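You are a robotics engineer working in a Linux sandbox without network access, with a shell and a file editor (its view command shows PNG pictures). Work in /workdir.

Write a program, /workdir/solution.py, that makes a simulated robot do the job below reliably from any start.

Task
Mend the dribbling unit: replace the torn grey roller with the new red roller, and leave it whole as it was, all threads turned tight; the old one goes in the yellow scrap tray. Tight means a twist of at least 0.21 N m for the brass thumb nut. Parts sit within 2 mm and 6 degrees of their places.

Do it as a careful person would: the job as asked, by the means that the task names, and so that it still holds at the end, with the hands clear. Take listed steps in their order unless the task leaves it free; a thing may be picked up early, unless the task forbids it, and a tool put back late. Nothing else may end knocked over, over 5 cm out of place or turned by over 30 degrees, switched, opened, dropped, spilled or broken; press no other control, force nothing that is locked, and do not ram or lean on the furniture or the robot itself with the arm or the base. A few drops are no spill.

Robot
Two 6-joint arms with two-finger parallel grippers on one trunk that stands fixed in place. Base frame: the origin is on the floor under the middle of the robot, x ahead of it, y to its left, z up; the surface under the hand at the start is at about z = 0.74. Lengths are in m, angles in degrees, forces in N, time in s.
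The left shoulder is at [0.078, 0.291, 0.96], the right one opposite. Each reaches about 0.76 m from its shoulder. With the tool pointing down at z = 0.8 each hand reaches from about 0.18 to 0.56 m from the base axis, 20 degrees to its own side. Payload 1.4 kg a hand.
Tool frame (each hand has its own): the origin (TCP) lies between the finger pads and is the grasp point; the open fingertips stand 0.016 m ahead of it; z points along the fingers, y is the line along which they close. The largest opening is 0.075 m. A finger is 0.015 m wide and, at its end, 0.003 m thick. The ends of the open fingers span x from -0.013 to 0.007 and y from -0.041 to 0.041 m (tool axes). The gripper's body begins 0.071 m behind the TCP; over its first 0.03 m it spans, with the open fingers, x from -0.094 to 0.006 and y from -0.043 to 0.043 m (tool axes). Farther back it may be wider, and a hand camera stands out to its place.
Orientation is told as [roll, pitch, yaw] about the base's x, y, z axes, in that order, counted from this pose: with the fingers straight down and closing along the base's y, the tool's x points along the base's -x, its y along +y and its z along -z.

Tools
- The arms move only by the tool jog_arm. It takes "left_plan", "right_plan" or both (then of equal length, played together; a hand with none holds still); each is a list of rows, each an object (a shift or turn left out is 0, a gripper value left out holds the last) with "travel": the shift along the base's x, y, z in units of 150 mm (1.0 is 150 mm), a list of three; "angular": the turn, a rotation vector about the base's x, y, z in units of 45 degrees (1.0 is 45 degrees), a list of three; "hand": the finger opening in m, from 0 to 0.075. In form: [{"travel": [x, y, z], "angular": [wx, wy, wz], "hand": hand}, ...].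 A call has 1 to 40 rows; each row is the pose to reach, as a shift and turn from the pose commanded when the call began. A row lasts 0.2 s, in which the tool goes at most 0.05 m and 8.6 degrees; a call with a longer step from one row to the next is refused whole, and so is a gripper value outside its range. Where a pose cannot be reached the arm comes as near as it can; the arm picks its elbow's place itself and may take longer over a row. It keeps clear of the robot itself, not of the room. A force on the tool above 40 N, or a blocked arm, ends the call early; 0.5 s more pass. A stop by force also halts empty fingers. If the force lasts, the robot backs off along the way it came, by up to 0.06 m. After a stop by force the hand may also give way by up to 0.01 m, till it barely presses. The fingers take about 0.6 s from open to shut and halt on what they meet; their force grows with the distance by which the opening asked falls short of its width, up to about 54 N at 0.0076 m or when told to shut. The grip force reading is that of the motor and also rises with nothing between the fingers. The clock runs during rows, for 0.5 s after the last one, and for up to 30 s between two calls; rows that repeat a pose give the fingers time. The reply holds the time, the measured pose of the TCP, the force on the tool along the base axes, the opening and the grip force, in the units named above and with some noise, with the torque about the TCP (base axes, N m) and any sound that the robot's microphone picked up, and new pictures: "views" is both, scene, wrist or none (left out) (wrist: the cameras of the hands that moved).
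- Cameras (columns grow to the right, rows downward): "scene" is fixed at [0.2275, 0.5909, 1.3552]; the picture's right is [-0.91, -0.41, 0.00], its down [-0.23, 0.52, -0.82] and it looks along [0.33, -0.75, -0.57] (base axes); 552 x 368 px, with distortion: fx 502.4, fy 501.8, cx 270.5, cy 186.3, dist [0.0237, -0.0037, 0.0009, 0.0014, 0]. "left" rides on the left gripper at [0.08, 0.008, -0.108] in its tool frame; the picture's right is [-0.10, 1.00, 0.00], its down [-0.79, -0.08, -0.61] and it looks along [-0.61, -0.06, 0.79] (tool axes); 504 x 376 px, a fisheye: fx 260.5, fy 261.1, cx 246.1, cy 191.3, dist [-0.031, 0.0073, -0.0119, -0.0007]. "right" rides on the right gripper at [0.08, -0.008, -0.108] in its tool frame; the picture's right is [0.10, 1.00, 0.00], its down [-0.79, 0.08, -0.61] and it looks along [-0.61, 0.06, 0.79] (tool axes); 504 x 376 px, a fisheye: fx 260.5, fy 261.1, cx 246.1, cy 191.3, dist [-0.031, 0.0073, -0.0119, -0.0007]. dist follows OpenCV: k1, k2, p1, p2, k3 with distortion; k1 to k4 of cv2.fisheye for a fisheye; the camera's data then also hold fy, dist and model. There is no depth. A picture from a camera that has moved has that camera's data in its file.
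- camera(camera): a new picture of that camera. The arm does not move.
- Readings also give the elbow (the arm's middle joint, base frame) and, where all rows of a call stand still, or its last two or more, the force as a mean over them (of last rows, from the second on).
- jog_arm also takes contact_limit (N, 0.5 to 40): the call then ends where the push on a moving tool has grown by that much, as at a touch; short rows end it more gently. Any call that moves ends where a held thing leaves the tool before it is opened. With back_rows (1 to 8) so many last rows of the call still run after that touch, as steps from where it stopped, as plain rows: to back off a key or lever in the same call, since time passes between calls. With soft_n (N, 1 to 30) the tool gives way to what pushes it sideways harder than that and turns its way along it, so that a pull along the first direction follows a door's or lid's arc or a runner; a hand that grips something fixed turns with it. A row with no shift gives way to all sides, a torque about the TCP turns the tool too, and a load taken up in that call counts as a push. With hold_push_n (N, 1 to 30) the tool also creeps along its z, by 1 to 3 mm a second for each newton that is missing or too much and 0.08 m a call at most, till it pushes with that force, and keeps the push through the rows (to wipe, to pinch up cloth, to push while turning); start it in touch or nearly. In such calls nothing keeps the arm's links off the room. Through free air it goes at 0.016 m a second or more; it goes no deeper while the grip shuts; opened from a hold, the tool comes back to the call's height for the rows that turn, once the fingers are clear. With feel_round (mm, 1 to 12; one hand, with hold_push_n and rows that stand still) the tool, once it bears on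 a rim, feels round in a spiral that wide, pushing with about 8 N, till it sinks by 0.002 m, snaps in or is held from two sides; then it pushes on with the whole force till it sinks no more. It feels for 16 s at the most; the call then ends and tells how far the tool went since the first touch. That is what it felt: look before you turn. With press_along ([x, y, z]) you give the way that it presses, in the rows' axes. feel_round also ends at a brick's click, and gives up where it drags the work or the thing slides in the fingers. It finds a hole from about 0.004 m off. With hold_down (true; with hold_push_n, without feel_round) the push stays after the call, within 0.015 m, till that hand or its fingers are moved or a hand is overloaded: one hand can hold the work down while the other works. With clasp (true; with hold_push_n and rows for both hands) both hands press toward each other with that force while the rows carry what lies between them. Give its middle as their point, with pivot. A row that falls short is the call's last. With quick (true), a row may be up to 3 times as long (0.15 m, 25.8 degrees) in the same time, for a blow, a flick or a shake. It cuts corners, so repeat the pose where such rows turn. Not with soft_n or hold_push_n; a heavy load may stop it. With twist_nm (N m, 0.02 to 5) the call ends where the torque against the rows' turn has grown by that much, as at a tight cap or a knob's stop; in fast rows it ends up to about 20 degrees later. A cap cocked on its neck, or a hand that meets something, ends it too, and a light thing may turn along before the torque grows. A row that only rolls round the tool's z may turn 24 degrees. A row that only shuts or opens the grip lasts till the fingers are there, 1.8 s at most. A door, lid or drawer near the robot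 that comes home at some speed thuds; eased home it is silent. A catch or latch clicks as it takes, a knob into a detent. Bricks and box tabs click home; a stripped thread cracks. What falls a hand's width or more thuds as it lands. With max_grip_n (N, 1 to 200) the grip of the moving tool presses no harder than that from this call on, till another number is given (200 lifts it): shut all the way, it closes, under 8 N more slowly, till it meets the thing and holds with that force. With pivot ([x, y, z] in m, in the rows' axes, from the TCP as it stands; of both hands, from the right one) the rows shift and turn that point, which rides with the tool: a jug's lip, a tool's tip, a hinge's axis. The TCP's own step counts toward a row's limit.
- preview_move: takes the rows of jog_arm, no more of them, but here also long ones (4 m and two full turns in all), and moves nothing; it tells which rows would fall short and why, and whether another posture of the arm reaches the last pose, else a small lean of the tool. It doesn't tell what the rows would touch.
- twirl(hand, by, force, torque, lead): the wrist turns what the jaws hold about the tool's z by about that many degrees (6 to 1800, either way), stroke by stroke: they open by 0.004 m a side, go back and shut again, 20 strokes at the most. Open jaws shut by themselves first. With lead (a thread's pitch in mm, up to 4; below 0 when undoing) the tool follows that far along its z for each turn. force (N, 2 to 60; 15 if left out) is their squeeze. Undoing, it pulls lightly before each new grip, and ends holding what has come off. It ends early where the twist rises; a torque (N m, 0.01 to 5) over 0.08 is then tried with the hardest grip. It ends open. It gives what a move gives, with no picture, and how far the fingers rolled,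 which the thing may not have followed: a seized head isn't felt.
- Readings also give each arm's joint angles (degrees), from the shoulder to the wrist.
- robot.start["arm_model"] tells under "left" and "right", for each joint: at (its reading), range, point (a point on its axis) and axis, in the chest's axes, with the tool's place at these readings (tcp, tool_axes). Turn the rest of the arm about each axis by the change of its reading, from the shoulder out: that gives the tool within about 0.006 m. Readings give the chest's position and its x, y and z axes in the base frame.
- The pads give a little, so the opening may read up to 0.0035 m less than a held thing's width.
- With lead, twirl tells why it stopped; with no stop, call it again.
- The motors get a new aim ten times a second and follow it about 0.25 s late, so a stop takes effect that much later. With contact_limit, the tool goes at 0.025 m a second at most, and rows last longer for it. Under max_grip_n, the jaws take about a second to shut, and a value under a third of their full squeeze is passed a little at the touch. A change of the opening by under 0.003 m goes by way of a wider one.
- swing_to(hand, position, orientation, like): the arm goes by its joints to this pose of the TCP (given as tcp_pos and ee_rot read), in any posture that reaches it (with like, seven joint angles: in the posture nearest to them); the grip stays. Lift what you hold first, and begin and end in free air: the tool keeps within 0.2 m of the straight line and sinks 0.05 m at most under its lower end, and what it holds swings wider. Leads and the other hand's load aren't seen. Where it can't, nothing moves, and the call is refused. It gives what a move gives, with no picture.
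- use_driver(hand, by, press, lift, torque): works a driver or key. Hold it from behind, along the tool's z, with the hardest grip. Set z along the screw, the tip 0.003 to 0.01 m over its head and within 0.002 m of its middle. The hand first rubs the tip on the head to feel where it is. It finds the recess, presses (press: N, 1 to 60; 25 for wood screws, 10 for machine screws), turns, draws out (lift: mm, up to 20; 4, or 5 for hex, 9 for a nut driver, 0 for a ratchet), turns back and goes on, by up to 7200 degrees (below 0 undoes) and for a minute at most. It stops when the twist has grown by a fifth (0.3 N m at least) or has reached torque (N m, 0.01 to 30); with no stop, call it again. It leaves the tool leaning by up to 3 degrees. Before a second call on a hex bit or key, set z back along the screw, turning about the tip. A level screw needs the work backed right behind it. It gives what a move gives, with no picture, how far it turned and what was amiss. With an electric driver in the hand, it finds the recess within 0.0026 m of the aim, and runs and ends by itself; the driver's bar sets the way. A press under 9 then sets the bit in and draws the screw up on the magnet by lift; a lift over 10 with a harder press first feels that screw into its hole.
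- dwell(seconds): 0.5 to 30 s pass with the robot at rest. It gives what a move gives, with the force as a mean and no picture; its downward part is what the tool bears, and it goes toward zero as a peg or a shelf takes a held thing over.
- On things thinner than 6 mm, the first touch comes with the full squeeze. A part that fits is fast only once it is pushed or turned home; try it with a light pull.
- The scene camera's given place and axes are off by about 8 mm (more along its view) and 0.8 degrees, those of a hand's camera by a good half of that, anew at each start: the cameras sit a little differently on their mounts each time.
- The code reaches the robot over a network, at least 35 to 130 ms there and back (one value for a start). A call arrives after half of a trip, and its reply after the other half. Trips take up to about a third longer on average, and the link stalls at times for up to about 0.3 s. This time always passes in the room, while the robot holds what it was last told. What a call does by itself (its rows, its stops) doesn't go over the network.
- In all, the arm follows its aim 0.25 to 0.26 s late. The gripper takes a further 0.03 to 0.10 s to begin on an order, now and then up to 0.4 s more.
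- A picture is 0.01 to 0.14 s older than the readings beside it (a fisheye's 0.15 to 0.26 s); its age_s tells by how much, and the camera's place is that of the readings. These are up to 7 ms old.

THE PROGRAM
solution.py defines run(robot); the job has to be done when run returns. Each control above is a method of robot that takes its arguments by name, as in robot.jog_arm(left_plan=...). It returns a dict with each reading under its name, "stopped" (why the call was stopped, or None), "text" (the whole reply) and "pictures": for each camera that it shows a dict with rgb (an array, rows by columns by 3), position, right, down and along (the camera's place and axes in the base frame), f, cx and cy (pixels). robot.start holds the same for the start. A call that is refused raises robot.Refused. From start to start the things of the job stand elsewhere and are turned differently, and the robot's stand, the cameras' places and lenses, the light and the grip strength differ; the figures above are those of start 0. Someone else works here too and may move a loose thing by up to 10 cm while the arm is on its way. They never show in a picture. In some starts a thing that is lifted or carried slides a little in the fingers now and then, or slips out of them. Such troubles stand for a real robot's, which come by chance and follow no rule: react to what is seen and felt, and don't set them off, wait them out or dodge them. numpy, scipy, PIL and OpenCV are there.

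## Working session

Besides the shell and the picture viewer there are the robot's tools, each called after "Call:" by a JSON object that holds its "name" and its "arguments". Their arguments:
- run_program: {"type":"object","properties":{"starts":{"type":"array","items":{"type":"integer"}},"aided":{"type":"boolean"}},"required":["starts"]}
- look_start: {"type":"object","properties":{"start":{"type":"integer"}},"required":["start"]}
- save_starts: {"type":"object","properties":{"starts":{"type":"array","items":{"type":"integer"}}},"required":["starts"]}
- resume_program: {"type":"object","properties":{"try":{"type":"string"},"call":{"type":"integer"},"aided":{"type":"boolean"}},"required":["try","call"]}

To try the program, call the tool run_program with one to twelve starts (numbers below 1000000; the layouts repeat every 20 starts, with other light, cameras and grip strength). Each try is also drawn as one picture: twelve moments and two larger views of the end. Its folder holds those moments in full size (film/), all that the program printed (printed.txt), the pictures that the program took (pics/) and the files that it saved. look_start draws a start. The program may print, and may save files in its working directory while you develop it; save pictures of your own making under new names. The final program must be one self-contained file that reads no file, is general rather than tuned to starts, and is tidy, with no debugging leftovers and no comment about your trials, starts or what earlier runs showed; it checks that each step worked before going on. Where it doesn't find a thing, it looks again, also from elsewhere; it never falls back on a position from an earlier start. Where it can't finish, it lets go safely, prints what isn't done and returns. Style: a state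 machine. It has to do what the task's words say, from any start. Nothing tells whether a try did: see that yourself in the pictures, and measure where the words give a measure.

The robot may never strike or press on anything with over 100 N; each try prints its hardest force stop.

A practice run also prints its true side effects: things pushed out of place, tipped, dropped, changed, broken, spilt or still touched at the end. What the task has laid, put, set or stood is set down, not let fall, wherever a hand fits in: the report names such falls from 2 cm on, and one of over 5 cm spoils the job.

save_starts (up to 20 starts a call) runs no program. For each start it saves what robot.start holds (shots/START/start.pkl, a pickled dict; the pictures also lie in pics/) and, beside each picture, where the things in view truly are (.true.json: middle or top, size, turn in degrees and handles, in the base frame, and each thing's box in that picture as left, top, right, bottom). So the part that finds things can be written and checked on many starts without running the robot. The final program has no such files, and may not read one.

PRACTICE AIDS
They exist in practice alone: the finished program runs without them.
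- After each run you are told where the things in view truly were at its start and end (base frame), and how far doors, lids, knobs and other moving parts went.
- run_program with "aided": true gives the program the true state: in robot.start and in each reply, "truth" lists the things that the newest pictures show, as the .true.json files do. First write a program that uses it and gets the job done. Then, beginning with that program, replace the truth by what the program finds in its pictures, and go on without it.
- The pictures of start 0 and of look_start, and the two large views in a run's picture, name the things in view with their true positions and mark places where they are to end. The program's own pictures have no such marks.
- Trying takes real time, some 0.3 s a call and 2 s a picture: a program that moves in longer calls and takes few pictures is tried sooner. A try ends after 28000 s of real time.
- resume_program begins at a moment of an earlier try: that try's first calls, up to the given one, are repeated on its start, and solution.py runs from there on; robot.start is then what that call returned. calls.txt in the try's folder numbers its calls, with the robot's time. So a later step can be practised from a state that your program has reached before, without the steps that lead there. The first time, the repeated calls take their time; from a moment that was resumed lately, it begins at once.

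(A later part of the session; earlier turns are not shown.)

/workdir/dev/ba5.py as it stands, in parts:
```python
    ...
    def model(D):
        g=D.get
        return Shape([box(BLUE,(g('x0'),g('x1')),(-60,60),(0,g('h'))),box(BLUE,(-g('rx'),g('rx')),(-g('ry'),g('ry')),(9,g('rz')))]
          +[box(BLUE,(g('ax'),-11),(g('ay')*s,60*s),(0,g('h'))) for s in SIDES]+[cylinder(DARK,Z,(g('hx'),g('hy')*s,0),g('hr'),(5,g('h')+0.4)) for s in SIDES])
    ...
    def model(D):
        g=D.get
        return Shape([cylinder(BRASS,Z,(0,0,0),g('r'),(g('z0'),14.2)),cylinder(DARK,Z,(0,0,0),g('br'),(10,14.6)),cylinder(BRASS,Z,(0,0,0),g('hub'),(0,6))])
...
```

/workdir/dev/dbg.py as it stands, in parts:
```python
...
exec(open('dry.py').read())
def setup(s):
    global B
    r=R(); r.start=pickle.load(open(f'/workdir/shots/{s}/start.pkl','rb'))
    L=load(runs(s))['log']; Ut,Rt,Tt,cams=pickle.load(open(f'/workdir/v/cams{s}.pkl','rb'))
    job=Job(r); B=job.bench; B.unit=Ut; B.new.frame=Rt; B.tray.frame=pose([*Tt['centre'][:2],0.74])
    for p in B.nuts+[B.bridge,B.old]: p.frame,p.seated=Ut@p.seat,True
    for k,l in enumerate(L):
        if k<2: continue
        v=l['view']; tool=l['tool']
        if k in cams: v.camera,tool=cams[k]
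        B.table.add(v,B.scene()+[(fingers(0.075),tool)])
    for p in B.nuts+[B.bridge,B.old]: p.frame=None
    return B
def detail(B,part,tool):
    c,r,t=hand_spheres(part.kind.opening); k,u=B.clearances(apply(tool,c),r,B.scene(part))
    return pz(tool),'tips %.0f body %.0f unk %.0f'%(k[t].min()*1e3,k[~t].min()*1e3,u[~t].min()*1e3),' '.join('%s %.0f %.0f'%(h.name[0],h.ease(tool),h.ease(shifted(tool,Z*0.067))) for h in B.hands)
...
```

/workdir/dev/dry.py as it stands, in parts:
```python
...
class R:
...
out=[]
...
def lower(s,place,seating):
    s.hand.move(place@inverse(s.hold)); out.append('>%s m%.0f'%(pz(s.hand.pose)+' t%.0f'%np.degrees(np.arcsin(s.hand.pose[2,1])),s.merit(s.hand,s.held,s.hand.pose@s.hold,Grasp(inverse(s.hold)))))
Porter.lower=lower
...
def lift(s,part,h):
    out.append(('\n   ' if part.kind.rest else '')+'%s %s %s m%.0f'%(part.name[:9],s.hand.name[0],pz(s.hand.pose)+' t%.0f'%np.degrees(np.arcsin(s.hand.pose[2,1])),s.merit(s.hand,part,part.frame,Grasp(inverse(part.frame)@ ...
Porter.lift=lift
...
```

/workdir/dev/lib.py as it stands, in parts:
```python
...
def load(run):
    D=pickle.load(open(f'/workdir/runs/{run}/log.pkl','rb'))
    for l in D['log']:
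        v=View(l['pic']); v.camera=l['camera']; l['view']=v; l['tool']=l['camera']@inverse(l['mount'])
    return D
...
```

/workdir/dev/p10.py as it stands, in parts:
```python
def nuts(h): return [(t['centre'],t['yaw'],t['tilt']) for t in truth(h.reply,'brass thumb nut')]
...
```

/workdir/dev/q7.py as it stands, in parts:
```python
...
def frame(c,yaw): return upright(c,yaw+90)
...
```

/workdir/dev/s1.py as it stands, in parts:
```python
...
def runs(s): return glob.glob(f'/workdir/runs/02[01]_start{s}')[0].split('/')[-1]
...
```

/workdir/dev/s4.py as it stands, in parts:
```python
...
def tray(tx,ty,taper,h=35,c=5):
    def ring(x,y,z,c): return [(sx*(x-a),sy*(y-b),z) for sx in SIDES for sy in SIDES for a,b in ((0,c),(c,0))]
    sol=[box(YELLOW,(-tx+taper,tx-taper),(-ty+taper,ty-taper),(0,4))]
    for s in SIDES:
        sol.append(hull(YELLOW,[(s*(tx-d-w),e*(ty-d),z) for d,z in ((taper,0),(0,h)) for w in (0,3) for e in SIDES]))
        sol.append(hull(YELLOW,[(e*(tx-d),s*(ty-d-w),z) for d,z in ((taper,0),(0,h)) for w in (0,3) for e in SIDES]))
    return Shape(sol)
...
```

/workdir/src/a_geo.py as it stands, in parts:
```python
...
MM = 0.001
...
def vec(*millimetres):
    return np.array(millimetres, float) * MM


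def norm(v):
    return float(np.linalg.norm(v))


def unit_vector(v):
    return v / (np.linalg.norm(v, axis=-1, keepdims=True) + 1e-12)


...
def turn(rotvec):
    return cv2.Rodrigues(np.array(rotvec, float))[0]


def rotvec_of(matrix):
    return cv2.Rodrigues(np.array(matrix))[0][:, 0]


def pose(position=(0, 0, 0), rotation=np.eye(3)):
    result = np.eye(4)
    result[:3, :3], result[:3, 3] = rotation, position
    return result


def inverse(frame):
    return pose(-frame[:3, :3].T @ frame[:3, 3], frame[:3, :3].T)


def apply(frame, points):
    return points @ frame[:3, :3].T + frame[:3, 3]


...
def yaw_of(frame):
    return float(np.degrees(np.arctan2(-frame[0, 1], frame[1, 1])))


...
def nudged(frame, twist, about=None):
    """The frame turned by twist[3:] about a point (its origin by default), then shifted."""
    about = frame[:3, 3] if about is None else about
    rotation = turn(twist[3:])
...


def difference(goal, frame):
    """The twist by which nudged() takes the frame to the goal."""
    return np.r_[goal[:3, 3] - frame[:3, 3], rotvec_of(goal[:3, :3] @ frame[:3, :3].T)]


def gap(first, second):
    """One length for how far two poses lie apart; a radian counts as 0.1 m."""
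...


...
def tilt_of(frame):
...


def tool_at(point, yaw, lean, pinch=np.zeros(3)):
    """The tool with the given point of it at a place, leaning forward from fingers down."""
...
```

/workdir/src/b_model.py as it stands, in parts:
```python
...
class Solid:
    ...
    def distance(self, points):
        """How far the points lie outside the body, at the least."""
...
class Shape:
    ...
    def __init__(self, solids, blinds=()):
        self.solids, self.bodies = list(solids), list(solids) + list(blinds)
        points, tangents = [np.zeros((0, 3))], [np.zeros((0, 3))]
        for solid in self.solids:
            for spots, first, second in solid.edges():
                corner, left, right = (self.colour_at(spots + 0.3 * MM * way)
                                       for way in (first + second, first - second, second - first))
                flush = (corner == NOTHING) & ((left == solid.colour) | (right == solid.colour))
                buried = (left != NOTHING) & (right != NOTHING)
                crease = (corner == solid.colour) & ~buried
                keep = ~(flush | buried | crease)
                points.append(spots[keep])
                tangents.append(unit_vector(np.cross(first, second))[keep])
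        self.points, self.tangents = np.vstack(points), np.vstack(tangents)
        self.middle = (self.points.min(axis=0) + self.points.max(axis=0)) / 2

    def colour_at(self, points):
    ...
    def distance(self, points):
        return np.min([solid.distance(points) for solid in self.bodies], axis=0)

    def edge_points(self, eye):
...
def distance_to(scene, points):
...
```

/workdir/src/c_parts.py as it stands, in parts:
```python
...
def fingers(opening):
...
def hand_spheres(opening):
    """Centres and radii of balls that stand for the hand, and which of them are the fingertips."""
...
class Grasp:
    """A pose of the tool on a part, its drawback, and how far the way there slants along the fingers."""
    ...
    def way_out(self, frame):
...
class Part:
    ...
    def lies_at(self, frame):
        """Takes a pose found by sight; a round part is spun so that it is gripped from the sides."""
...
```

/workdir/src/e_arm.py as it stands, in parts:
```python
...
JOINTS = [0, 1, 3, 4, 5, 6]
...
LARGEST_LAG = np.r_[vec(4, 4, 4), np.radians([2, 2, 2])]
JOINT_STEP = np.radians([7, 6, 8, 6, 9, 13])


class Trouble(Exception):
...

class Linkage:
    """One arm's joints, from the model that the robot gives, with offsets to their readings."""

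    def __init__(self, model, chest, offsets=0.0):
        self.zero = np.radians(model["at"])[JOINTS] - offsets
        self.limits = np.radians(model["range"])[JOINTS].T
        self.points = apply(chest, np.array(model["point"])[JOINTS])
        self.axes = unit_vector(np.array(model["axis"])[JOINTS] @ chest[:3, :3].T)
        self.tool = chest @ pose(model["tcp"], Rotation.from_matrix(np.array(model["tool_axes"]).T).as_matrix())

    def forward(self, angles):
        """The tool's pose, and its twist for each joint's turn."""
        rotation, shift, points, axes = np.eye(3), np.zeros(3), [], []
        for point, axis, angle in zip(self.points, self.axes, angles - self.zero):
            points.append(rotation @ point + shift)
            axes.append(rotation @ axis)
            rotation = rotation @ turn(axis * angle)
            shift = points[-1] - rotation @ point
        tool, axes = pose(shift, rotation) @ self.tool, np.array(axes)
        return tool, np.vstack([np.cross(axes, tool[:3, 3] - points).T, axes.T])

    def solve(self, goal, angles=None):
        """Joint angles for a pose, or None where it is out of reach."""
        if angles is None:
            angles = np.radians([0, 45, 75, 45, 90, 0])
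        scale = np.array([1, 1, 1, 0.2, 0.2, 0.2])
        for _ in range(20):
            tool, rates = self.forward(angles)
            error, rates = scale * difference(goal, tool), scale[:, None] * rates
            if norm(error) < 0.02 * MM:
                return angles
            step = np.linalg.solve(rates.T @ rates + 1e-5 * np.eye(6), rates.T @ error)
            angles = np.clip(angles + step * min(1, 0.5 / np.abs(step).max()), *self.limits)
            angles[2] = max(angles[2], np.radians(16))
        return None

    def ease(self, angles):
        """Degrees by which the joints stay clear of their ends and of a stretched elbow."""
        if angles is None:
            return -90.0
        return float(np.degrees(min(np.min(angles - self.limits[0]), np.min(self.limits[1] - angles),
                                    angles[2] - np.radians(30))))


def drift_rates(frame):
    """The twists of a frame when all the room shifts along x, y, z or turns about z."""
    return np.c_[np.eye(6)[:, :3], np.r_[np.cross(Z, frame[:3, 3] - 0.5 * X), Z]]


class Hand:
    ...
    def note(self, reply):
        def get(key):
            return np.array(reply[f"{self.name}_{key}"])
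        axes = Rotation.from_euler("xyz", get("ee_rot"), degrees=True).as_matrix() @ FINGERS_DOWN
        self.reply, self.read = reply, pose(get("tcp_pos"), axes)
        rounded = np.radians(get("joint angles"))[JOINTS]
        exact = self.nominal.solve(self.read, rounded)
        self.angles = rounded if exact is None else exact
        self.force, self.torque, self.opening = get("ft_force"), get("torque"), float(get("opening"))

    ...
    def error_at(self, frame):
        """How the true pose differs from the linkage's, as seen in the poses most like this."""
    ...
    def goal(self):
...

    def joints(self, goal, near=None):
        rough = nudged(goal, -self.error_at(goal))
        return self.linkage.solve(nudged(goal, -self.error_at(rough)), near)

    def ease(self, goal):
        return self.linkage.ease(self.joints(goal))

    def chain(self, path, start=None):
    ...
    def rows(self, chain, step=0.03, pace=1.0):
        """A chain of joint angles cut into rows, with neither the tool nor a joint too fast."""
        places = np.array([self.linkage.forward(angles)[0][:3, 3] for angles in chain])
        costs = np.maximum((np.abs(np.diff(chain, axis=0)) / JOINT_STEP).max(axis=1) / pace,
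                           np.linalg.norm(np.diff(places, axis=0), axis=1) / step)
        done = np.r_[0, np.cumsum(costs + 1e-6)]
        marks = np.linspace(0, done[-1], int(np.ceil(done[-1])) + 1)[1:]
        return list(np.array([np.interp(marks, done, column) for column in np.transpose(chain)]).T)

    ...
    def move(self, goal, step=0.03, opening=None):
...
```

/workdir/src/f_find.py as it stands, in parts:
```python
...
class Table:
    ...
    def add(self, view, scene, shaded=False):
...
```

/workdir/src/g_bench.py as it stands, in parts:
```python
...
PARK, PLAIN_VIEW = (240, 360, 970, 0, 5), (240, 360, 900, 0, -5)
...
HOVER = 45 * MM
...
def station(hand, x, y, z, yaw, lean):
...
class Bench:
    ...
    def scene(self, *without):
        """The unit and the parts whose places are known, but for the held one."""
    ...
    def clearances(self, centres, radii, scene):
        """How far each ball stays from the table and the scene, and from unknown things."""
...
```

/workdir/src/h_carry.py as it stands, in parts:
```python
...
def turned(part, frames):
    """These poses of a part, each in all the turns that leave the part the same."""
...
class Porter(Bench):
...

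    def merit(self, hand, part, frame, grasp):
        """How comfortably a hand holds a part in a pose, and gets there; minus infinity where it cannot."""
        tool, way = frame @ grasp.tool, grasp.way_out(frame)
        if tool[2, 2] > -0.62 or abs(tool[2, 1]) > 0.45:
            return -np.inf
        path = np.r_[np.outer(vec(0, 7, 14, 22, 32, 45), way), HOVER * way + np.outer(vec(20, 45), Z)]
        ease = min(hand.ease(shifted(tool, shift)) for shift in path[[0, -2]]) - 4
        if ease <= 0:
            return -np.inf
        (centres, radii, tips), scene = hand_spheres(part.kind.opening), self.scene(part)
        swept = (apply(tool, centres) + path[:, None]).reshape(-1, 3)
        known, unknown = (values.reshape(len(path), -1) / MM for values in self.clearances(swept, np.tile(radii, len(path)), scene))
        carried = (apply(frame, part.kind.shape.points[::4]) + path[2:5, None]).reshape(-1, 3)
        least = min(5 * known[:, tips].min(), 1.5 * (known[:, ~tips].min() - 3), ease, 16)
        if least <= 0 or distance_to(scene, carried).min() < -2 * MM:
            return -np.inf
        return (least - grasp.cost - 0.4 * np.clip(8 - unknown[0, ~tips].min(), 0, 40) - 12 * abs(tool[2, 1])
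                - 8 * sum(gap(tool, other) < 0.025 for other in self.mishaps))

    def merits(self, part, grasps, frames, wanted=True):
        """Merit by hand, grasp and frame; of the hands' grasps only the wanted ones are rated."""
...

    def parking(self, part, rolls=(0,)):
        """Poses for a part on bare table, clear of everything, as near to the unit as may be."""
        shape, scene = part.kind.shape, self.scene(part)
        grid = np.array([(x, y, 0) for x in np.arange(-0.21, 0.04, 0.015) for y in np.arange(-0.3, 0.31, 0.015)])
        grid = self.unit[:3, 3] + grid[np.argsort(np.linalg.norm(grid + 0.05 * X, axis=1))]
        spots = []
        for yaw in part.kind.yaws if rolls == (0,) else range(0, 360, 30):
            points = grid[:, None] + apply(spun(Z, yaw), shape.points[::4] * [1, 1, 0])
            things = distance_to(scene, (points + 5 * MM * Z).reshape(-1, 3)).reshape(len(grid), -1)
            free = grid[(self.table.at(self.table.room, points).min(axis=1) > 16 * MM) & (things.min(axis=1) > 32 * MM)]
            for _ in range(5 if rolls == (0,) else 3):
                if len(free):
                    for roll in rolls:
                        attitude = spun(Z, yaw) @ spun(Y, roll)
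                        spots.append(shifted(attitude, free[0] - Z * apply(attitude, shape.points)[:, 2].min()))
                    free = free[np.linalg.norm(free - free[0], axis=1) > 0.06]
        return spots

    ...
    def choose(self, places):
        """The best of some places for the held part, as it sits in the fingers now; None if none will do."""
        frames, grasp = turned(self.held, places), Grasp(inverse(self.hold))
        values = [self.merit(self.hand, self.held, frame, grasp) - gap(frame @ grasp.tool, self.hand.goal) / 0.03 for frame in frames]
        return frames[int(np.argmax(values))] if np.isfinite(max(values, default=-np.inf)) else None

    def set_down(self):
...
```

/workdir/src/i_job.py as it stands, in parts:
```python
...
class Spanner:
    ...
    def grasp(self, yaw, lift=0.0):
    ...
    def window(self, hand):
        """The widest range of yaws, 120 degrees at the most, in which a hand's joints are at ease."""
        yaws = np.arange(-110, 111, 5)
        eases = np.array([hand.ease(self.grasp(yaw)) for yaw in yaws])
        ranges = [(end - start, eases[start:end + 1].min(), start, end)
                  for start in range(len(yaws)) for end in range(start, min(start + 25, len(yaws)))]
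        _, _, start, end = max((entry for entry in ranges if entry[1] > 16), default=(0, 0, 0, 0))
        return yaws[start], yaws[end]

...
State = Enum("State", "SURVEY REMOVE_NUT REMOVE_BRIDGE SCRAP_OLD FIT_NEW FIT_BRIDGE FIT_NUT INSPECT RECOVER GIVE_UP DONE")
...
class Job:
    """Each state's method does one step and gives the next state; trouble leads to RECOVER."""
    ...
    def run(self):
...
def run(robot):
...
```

```bash
cd /workdir/dev && python3 - <<'E'
s=open('dry.py').read()
head=s[:s.index('maps=[]')]
head+='''
def setup(s):
    global B
    r=R(); r.start=pickle.load(open(f'/workdir/shots/{s}/start.pkl','rb'))
    L=load(runs(s))['log']; Ut,Rt,Tt,cams=pickle.load(open(f'/workdir/v/cams{s}.pkl','rb'))
    job=Job(r); B=job.bench; B.unit=Ut; B.new.lies_at(Rt); B.tray.lies_at(pose([*Tt['centre'][:2],0.74])); job.surveyed=True
    for p in B.nuts+[B.bridge,B.old]: p.frame,p.seated,p.lost=Ut@p.seat,True,False
    for k,l in enumerate(L):
        if k<2: continue
        v=l['view']; tool=l['tool']
        if k in cams: v.camera,tool=cams[k]
        B.table.add(v,B.scene()+[(fingers(0.075),tool)])
    for h in B.hands: h.move(station(h,*PARK))
    return job,B
'''
open('drylib.py','w').write(head)
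open('dry.py','w').write('''from drylib import *
for s in map(int,sys.argv[1:]):
    t0=time.time(); out.clear(); job,B=setup(s)
    job.state=State.REMOVE_NUT; Job.run.__globals__['TROUBLES']=1
    job.run()
    print(s,'%.0fs'%(time.time()-t0),' '.join(out),flush=True)
''')
open('cover.py','w').write('''from drylib import *
F=pickle.load(open('/workdir/v/falls.pkl','rb'))
s=int(sys.argv[1]); job,B=setup(s)
def away(p): p.seated=False; p.lies_at(B.parking(p)[0])
for name in sys.argv[2:]:
    part={'nut':B.nuts[1],'bridge':B.bridge,'roller':B.old}[name]
    if name!='nut':
        for n in B.nuts:
            if n.seated: away(n)
    if name=='roller' and B.bridge.seated: away(B.bridge)
    part.seated=False; bad=[]; vals=[]; t0=time.time()
    for k,E in enumerate(F[name]):
        part.lies_at(B.unit@E)
        if norm(E[:2,3])>0.2: continue
        src=turned(part,[part.frame]); v=B.merits(part,part.kind.grasps,src).max()
        if v<3: v=max(v,B.merits(part,part.kind.rescues,src).max())
        vals.append(v)
        if not np.isfinite(v): bad.append((k,*(E[:3,3]*1000).round().astype(int).tolist(),int(yaw_of(E)),int(tilt_of(E) if name!='roller' else np.degrees(np.arcsin(abs(E[2,1]))))))
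    print(s,name,len(vals),'bad',len(bad),'marginal',sum(-99<v<0 for v in vals),'%.0fs'%(time.time()-t0),bad,flush=True)
    part.frame=B.unit@part.seat; part.seated=True
''')
E
export OMP_NUM_THREADS=1 OPENBLAS_NUM_THREADS=1; (timeout 560 python3 cover.py 4 nut bridge roller > /tmp/cA.txt 2>&1 & timeout 560 python3 cover.py 7 nut bridge roller > /tmp/cB.txt 2>&1; wait); cat /tmp/cA.txt /tmp/cB.txt
```

```text
(no output)
```

```bash
cd /workdir/dev && cat > q1.py <<'E'
from drylib import *
import cProfile,pstats
F=pickle.load(open('/workdir/v/falls.pkl','rb'))
job,B=setup(4); part=B.nuts[1]; part.seated=False; part.lies_at(B.unit@F['nut'][3]); src=turned(part,[part.frame])
cProfile.run('v=B.merits(part,part.kind.rescues,src)','/tmp/prof'); print(np.isfinite(v).sum(),v.size,len(hand_spheres(0.042)[0]))
pstats.Stats('/tmp/prof').sort_stats('cumtime').print_stats(18)
E
export OMP_NUM_THREADS=1 OPENBLAS_NUM_THREADS=1; python3 q1.py | cut -c1-150 | tail -30
```

```text
0 5184 161
Tue Dec 22 01:49:28 2026    /tmp/prof

         5862401 function calls (5836022 primitive calls) in 31.615 seconds

   Ordered by: cumulative time
   List reduced from 145 to 18 due to restriction <18>

   ncalls  tottime  percall  cumtime  percall filename:lineno(function)
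        1    0.000    0.000   31.615   31.615 {built-in method builtins.exec}
        1    0.000    0.000   31.614   31.614 <string>:1(<module>)
        1    0.024    0.024   31.614   31.614 /workdir/src/h_carry.py:32(merits)
     5184    0.105    0.000   31.590    0.006 /workdir/src/h_carry.py:13(merit)
27167/788    0.055    0.000   30.160    0.038 {built-in method builtins.min}
     2160    0.013    0.000   30.153    0.014 /workdir/src/h_carry.py:19(<genexpr>)
     1440    0.008    0.000   30.090    0.021 /workdir/src/e_arm.py:135(ease)
     1440    0.029    0.000   30.066    0.021 /workdir/src/e_arm.py:131(joints)
     1440    3.282    0.002   29.816    0.021 /workdir/src/e_arm.py:40(solve)
    26379    6.264    0.000   17.282    0.001 /workdir/src/e_arm.py:29(forward)
   187533    4.218    0.000    4.218    0.000 {Rodrigues}
    26379    0.725    0.000    3.869    0.000 /workdir/src/a_geo.py:84(difference)
   161154    0.409    0.000    3.616    0.000 /workdir/src/a_geo.py:43(turn)
```

```bash
cd /workdir && cp -r src src_old4 && python3 - <<'E'
import re
p='src/e_arm.py'; s=open(p).read()
a=s.index('class Linkage:'); b=s.index('def drift_rates')
s=s[:a]+'''class Linkage:
    """One arm's joints, from the robot's model, with offsets to their readings. It takes stacks of poses too."""

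    def __init__(self, model, chest, offsets=0.0):
        self.zero = np.radians(model["at"])[JOINTS] - offsets
        self.limits = np.radians(model["range"])[JOINTS].T
        self.tool = chest @ pose(model["tcp"], Rotation.from_matrix(np.array(model["tool_axes"]).T).as_matrix())
        points = apply(chest, np.array(model["point"])[JOINTS])
        axes = unit_vector(np.array(model["axis"])[JOINTS] @ chest[:3, :3].T)
        self.lines = np.stack([np.c_[axes, np.zeros(6)], np.c_[points, np.ones(6)]], axis=2)
        self.spins = np.zeros((6, 4, 4))
        self.spins[:, :3, :3], self.spins[:, :3, 3] = np.cross(np.eye(3), axes[:, None]), np.cross(points, axes)

    def forward(self, angles):
        """The tool's pose, and its twist for each joint's turn."""
        angles = (angles - self.zero)[..., None, None]
        links = np.eye(4) + np.sin(angles) * self.spins + (1 - np.cos(angles)) * (self.spins @ self.spins)
        for joint in range(1, 6):
            links[..., joint, :, :] = links[..., joint - 1, :, :] @ links[..., joint, :, :]
        tool, (axes, points) = links[..., 5, :, :] @ self.tool, np.moveaxis((links @ self.lines)[..., :3, :], -1, 0)
        return tool, np.concatenate([np.cross(axes, tool[..., None, :3, 3] - points), axes], axis=-1).mT

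    def solve(self, goals, angles=ELBOW_UP):
        """Joint angles for poses; not a number where a pose is out of reach."""
        scale = np.array([1, 1, 1, 0.2, 0.2, 0.2])[:, None]
        for _ in range(20):
            tools, rates = self.forward(angles)
            errors, rates = scale * difference(goals, tools)[..., None], scale * rates
            reached = np.linalg.norm(errors, axis=-2) < 0.02 * MM
            if reached.all():
                break
            steps = np.linalg.solve(rates.mT @ rates + 1e-5 * np.eye(6), rates.mT @ errors)[..., 0]
            angles = np.clip(angles + steps / np.maximum(1, 2 * np.abs(steps).max(axis=-1, keepdims=True)), *self.limits)
            angles[..., 2] = np.maximum(angles[..., 2], np.radians(16))
        return np.where(reached, angles, np.nan)

    def ease(self, angles):
        """Degrees by which the joints stay clear of their ends and of a stretched elbow."""
        room = np.minimum(angles - self.limits[0], self.limits[1] - angles).min(axis=-1)
        return np.nan_to_num(np.degrees(np.minimum(room, angles[..., 2] - np.radians(30))), nan=-90.0)


'''+s[b:]
s=s.replace('''JOINT_STEP = np.radians([7, 6, 8, 6, 9, 13])
''','''JOINT_STEP = np.radians([7, 6, 8, 6, 9, 13])
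ELBOW_UP = np.radians([0, 45, 75, 45, 90, 0])
''')
s=s.replace("self.angles = rounded if exact is None else exact","self.angles = rounded if np.isnan(exact).any() else exact")
s=s.replace('''    def joints(self, goal, near=None):
        rough = nudged(goal, -self.error_at(goal))
        return self.linkage.solve(nudged(goal, -self.error_at(rough)), near)

    def ease(self, goal):
        return self.linkage.ease(self.joints(goal))
''','''    def joints(self, goal, near=ELBOW_UP):
        rough = nudged(goal, -self.error_at(goal))
        angles = self.linkage.solve(nudged(goal, -self.error_at(rough)), near)
        return None if np.isnan(angles).any() else angles

    def ease(self, goals):
        """How much at ease the joints are in each of some poses."""
        undrift = nudged(np.eye(4), -drift_rates(np.eye(4)) @ self.drift)
        return self.linkage.ease(self.linkage.solve(undrift @ np.asarray(goals)))
''')
s=s.replace("places = np.array([self.linkage.forward(angles)[0][:3, 3] for angles in chain])","places = self.linkage.forward(np.array(chain))[0][:, :3, 3]")
open(p,'w').write(s)
p='src/a_geo.py'; s=open(p).read()
s=s.replace('''def rotvec_of(matrix):
    return cv2.Rodrigues(np.array(matrix))[0][:, 0]
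''','''def rotvec_of(matrices):
    return Rotation.from_matrix(matrices).as_rotvec() if matrices.ndim > 2 else cv2.Rodrigues(matrices.copy())[0][:, 0]
''')
s=s.replace('''    return np.r_[goal[:3, 3] - frame[:3, 3], rotvec_of(goal[:3, :3] @ frame[:3, :3].T)]''','''    return np.concatenate([(goal - frame)[..., :3, 3], rotvec_of(goal[..., :3, :3] @ frame[..., :3, :3].mT)], axis=-1)''')
open(p,'w').write(s)
E
cd dev; cat > q1.py <<'E'
from drylib import *
import scipy; print(np.__version__,scipy.__version__)
job,B=setup(4); h=B.hands[0]
G=np.array([tool_at(vec(*np.random.uniform([300,-200,760],[650,300,850])),np.random.uniform(-120,120),np.random.uniform(-30,50)) for _ in range(1500)])
t=time.time(); e=h.ease(G); print(time.time()-t,(e>0).mean())
t=time.time(); e1=np.array([h.ease(g) for g in G[:100]]); print(time.time()-t,np.abs(e1-e[:100]).max())
t=time.time(); R=Rotation.from_matrix(G[:,:3,:3]).as_rotvec(); print(time.time()-t)
A=h.linkage.solve(G[e>0][0]); print(h.linkage.forward(A)[0]-G[e>0][0])
E
export OMP_NUM_THREADS=1 OPENBLAS_NUM_THREADS=1; python3 q1.py
```

```text
2.3.5 1.16.1
0.588599681854248 0.44866666666666666
0.9470510482788086 0.020840920531020712
0.007221221923828125
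[[ 0. -0.  0. -0.]
 [-0.  0. -0.  0.]
 [-0.  0.  0. -0.]
 [ 0.  0.  0.  0.]]
```

```bash
cd /workdir && sed -i 's/\.mT/.swapaxes(-1, -2)/g' src/*.py && python3 - <<'E'
p='src/h_carry.py'; s=open(p).read()
a=s.index('    def merit(self'); b=s.index('    def parking')
s=s[:a]+'''    def merit(self, hand, part, frames, grasps):
        """How comfortably a hand holds a part, by grasp and pose, and gets there; minus infinity where it cannot."""
        frames = np.reshape(frames, (-1, 4, 4))
        tools = frames @ np.reshape([grasp.tool for grasp in grasps], (-1, 1, 4, 4))
        values = np.full(tools.shape[:2], -np.inf)
        pairs = np.argwhere((tools[..., 2, 2] < -0.62) & (np.abs(tools[..., 2, 1]) < 0.45))
        ways = np.reshape([grasps[row].way_out(frames[column]) for row, column in pairs], (-1, 3))
        ends = np.array([tools[tuple(pairs.T)]] * 2)
        ends[1, :, :3, 3] += HOVER * ways + 20 * MM * Z
        scene = self.scene(part)
        for (row, column), way, ease in zip(pairs, ways, hand.ease(ends).min(axis=0) - 4 if len(pairs) else ()):
            if ease > 0:
                room = self.room_for(part, frames[column], tools[row, column], way, scene)
                values[row, column] = min(room[0], ease, 16) - room[1] - grasps[row].cost
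        return values

    def room_for(self, part, frame, tool, way, scene):
        """The room that the hand and a part have on their way from a pose, and what else speaks against it."""
        centres, radii, tips = hand_spheres(part.kind.opening)
        path = np.r_[np.outer(vec(0, 7, 14, 22, 32, 45), way), HOVER * way + np.outer(vec(20, 45), Z)]
        for shifts in (path[:1], path):
            swept = (apply(tool, centres) + shifts[:, None]).reshape(-1, 3)
            known, unknown = (values.reshape(len(shifts), -1) / MM
                              for values in self.clearances(swept, np.tile(radii, len(shifts)), scene))
            least = min(5 * known[:, tips].min(), 1.5 * (known[:, ~tips].min() - 3))
            if least <= 0:
                return -np.inf, 0
        if distance_to(scene, (apply(frame, part.kind.shape.points[::4]) + path[2:5, None]).reshape(-1, 3)).min() < -2 * MM:
            return -np.inf, 0
        return least, (0.4 * np.clip(8 - unknown[0, ~tips].min(), 0, 40) + 12 * abs(tool[2, 1])
                       + 8 * sum(gap(tool, other) < 0.025 for other in self.mishaps))

    def merits(self, part, grasps, frames, wanted=True):
        """Merit by hand, grasp and pose; of the hands' grasps only the wanted ones are rated."""
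        table = np.full((len(self.hands), len(grasps), len(frames)), -np.inf)
        for hand, rated, marks in zip(self.hands, table, np.broadcast_to(wanted, table.shape[:2])):
            rated[marks] = self.merit(hand, part, frames, list(itertools.compress(grasps, marks)))
        return table

'''+s[b:]
s=s.replace('''        frames, grasp = turned(self.held, places), Grasp(inverse(self.hold))
        values = [self.merit(self.hand, self.held, frame, grasp) - gap(frame @ grasp.tool, self.hand.goal) / 0.03 for frame in frames]
        return frames[int(np.argmax(values))] if np.isfinite(max(values, default=-np.inf)) else None
''','''        frames, grasp, here = turned(self.held, places), Grasp(inverse(self.hold)), self.hand.goal
        values = self.merit(self.hand, self.held, frames, [grasp])[0] - [gap(frame @ grasp.tool, here) / 0.03 for frame in frames]
        return frames[values.argmax()] if np.isfinite(values).any() else None
''')
open(p,'w').write(s)
p='src/b_model.py'; s=open(p).read()
s=s.replace('''        self.middle = (self.points.min(axis=0) + self.points.max(axis=0)) / 2
''','''        self.middle, self.extent = (self.points.min(axis=0) + self.points.max(axis=0)) / 2, np.ptp(self.points, axis=0) / 2
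''')
s=s.replace('''        return np.min([solid.distance(points) for solid in self.bodies], axis=0)
''','''        """How far the points lie outside the shape; far ones are measured from the box round it."""
        distances = np.linalg.norm(np.maximum(np.abs(points - self.middle) - self.extent, 0), axis=1)
        near = distances < 30 * MM
        if near.any():
            distances[near] = np.min([solid.distance(points[near]) for solid in self.bodies], axis=0)
        return distances
''')
open(p,'w').write(s)
p='src/i_job.py'; s=open(p).read()
s=s.replace("eases = np.array([hand.ease(self.grasp(yaw)) for yaw in yaws])","eases = hand.ease([self.grasp(yaw) for yaw in yaws])")
open(p,'w').write(s)
p='dev/drylib.py'; s=open(p).read()
s=s.replace("s.merit(s.hand,s.held,s.hand.pose@s.hold,Grasp(inverse(s.hold)))","s.merit(s.hand,s.held,s.hand.pose@s.hold,[Grasp(inverse(s.hold))])[0,0]").replace("s.merit(s.hand,part,part.frame,Grasp(inverse(part.frame)@s.hand.pose))","s.merit(s.hand,part,part.frame,[Grasp(inverse(part.frame)@s.hand.pose)])[0,0]")
open(p,'w').write(s)
E
cd dev; export OMP_NUM_THREADS=1 OPENBLAS_NUM_THREADS=1; python3 dry.py 4 6 | cut -c1-500 & (timeout 500 python3 cover.py 4 nut bridge roller > /tmp/cA.txt 2>&1); wait; cat /tmp/cA.txt
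```

```text
Traceback (most recent call last):
  File "/workdir/dev/cover.py", line 16, in <module>
    if v<3: v=max(v,B.merits(part,part.kind.rescues,src).max())
                    ~~~~~~~~^^^^^^^^^^^^^^^^^^^^^^^^^^^^
  File "/workdir/src/h_carry.py", line 49, in merits
    rated[marks] = self.merit(hand, part, frames, list(itertools.compress(grasps, marks)))
                   ~~~~~~~~~~^^^^^^^^^^^^^^^^^^^^^^^^^^^^^^^^^^^^^^^^^^^^^^^^^^^^^^^^^^^^^
  File "/workdir/src/h_carry.py", line 23, in merit
    for (row, column), way, ease in zip(pairs, ways, hand.ease(ends).min(axis=0) - 4 if len(pairs) else ()):
                                                     ~~~~~~~~~^^^^^^
  File "/workdir/src/e_arm.py", line 138, in ease
    return self.linkage.ease(self.linkage.solve(undrift @ np.asarray(goals)))
                             ~~~~~~~~~~~~~~~~~~^^^^^^^^^^^^^^^^^^^^^^^^^^^^^
  File "/workdir/src/e_arm.py", line 47, in solve
    errors, rates = scale * difference(goals, tools)[..., None], scale * rates
                            ~~~~~~~~~~^^^^^^^^^^^^^^
  File "/workdir/src/a_geo.py", line 86, in difference
    return np.concatenate([(goal - frame)[..., :3, 3], rotvec_of(goal[..., :3, :3] @ frame[..., :3, :3].swapaxes(-1, -2))], axis=-1)
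                                                       ~~~~~~~~~^^^^^^^^^^^^^^^^^^^^^^^^^^^^^^^^^^^^^^^^^^^^^^^^^^^^^^^^^
  File "/workdir/src/a_geo.py", line 48, in rotvec_of
    return Rotation.from_matrix(matrices).as_rotvec() if matrices.ndim > 2 else cv2.Rodrigues(matrices.copy())[0][:, 0]
           ~~~~~~~~~~~~~~~~~~~~^^^^^^^^^^
  File "scipy/spatial/transform/_rotation.pyx", line 1128, in scipy.spatial.transform._rotation.Rotation.from_matrix
ValueError: Expected `matrix` to have shape (3, 3) or (N, 3, 3), got (2, 792, 3, 3)Traceback (most recent call last):
  File "/workdir/dev/dry.py", line 5, in <module>
    job.run()
    ~~~~~~~^^
  File "/workdir/src/i_job.py", line 159, in run
    self.step()
    ~~~~~~~~~^^
  File "/workdir/src/i_job.py", line 168, in step
    self.state = getattr(self, self.state.name.lower())()
                 ~~~~~~~~~~~~~~~~~~~~~~~~~~~~~~~~~~~~~~^^
  File "/workdir/src/i_job.py", line 198, in remove_nut
    Spanner(bench, nut).unscrew()
    ~~~~~~~~~~~~~~~~~~~~~~~~~~~^^
  File "/workdir/dev/drylib.py", line 21, in unscrew
    s.approach(s.low,s.high); s.hand.move(s.grasp((s.low+2*s.high)/3)); out.append('[%s %d %d]'%(s.hand.name[0],s.low,s.high)); s.bench.lift(s.nut,Z*0.03)
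                                                                                                                                ~~~~~~~~~~~~^^^^^^^^^^^^^^
  File "/workdir/dev/drylib.py", line 18, in lift
    out.append(('\n   ' if part.kind.rest else '')+'%s %s %s m%.0f'%(part.name[:9],s.hand.name[0],pz(s.hand.pose)+' t%.0f'%np.degrees(np.arcsin(s.hand.pose[2,1])),s.merit(s.hand,part,part.frame,[Grasp(inverse(part.frame)@s.hand.pose)])[0,0])); _lift(s,part,h)
                                                                                                                                                                   ~~~~~~~^^^^^^^^^^^^^^^^^^^^^^^^^^^^^^^^^^^^^^^^^^^^^^^^^^^^^^^^^^^^^^^^^
  File "/workdir/src/h_carry.py", line 23, in merit
    for (row, column), way, ease in zip(pairs, ways, hand.ease(ends).min(axis=0) - 4 if len(pairs) else ()):
                                                     ~~~~~~~~~^^^^^^
  File "/workdir/src/e_arm.py", line 138, in ease
    return self.linkage.ease(self.linkage.solve(undrift @ np.asarray(goals)))
                             ~~~~~~~~~~~~~~~~~~^^^^^^^^^^^^^^^^^^^^^^^^^^^^^
  File "/workdir/src/e_arm.py", line 47, in solve
    errors, rates = scale * difference(goals, tools)[..., None], scale * rates
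                            ~~~~~~~~~~^^^^^^^^^^^^^^
  File "/workdir/src/a_geo.py", line 86, in difference
    return np.concatenate([(goal - frame)[..., :3, 3], rotvec_of(goal[..., :3, :3] @ frame[..., :3, :3].swapaxes(-1, -2))], axis=-1)
                                                       ~~~~~~~~~^^^^^^^^^^^^^^^^^^^^^^^^^^^^^^^^^^^^^^^^^^^^^^^^^^^^^^^^^
  File "/workdir/src/a_geo.py", line 48, in rotvec_of
    return Rotation.from_matrix(matrices).as_rotvec() if matrices.ndim > 2 else cv2.Rodrigues(matrices.copy())[0][:, 0]
           ~~~~~~~~~~~~~~~~~~~~^^^^^^^^^^
  File "scipy/spatial/transform/_rotation.pyx", line 1128, in scipy.spatial.transform._rotation.Rotation.from_matrix
ValueError: Expected `matrix` to have shape (3, 3) or (N, 3, 3), got (2, 1, 3, 3)
```

```bash
cd /workdir && python3 - <<'E'
p='src/a_geo.py'; s=open(p).read()
s=s.replace("    return Rotation.from_matrix(matrices).as_rotvec() if matrices.ndim > 2 else cv2.Rodrigues(matrices.copy())[0][:, 0]","    return Rotation.from_matrix(matrices.reshape(-1, 3, 3)).as_rotvec().reshape(matrices.shape[:-1])")
s=s.replace('''    return np.concatenate([(goal - frame)[..., :3, 3], rotvec_of(goal[..., :3, :3] @ frame[..., :3, :3].swapaxes(-1, -2))], axis=-1)''','''    rotation = goal[..., :3, :3] @ frame[..., :3, :3].swapaxes(-1, -2)
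    return np.concatenate([(goal - frame)[..., :3, 3], rotvec_of(rotation)], axis=-1)''')
open(p,'w').write(s)
E
cd dev; export OMP_NUM_THREADS=1 OPENBLAS_NUM_THREADS=1; python3 dry.py 4 6 2>&1 | cut -c1-500 & (timeout 500 python3 cover.py 4 nut bridge roller > /tmp/cA.txt 2>&1); wait; cat /tmp/cA.txt
```

```text
The new roller is in, both thumb nuts are tight and the torn roller lies in the tray.
4 28s [l -95 25] brass thu l (502 -1 815 y-15 l30) t-0 m4 >(380 21 760 y-15 l30) t-0 m16 [l -85 35] brass thu l (502 102 815 y-5 l30) t-0 m10 >(395 155 760 y-5 l30) t-0 m16 blue clam l (502 50 814 y-0 l30) t-0 m16 >(320 -10 768 y-0 l30) t-0 m16 
   torn grey r (476 62 785 y90 l33) t-0 m16 >(500 -181 764 y90 l33) t-0 m16 
   new red r l (342 100 761 y-17 l14) t-0 m16 >(476 68 786 y-90 l14) t0 m16 blue clam l (320 -10 768 y-0 l30) t-0 m16 >(502 50 814 y-0 l30) t-0 m16 brass thu l (382 24 760 y-60 l30) t0 m16 >(504 2 821 y-60 l30) t0 m16 [l -95 25] brass thu l (397 159 760 y-60 l30) t0 m16 >(504 106 821 y-60 l30) t0 m16 [l -85 35]
The new roller is in, both thumb nuts are tight and the torn roller lies in the tray.
6 35s [r -35 85] brass thu r (503 -106 815 y45 l30) t-0 m16 >(381 -114 760 y45 l30) t-0 m16 [r -25 95] brass thu r (504 -2 815 y55 l30) t-0 m13 >(382 6 760 y55 l30) t-0 m16 blue clam r (502 -50 814 y0 l30) t0 m16 >(320 -50 768 y0 l30) t0 m16 
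   torn grey r (476 -37 786 y90 l25) t-0 m16 >(500 -280 765 y90 l25) t-0 m16 
   new red r l (414 139 761 y-85 l25) t0 m16 >(366 94 761 y-30 l25) t0 m16 
   new red r r (366 94 761 y-30 l25) t0 m16 >(476 -37 786 y90 l25) t-0 m16 blue clam r (320 -50 768 y0 l30) t0 m16 >(502 -50 814 y0 l30) t0 m16 brass thu r (382 -114 760 y60 l30) t-0 m16 >(504 -106 821 y60 l30) t-0 m16 [r -35 85] brass thu r (382 6 760 y60 l30) t-0 m16 >(504 -2 821 y60 l30) t-0 m16 [r -25 95]
4 nut 72 bad 4 marginal 5 135s [(3, 55, 73, 19, 49, 147), (59, -70, 28, 4, 10, 37), (72, -10, 30, 65, 79, 170), (79, -13, 31, 65, 91, 177)]
4 bridge 80 bad 15 marginal 0 12s [(6, -3, -78, 34, -6, 34), (8, -109, 12, 23, 4, 162), (12, -69, 50, 21, -28, 179), (14, 77, 4, 23, 42, 162), (16, -5, -70, 37, -9, 37), (20, -73, -60, 21, 18, 179), (30, -61, 61, 26, -36, 167), (32, 4, -74, 36, 13, 32), (48, 44, -26, 23, 32, 122), (58, 75, -3, 23, 33, 162), (64, -149, -12, 0, -11, 0), (66, 85, -4, 23, -29, 162), (68, -14, -76, 34, -9, 34), (70, -103, 26, 23, -5, 162), (74, -134, 12, 0, -4, 0)]
4 roller 57 bad 1 marginal 0 47s [(16, -125, 9, 13, -11, 0)]
```

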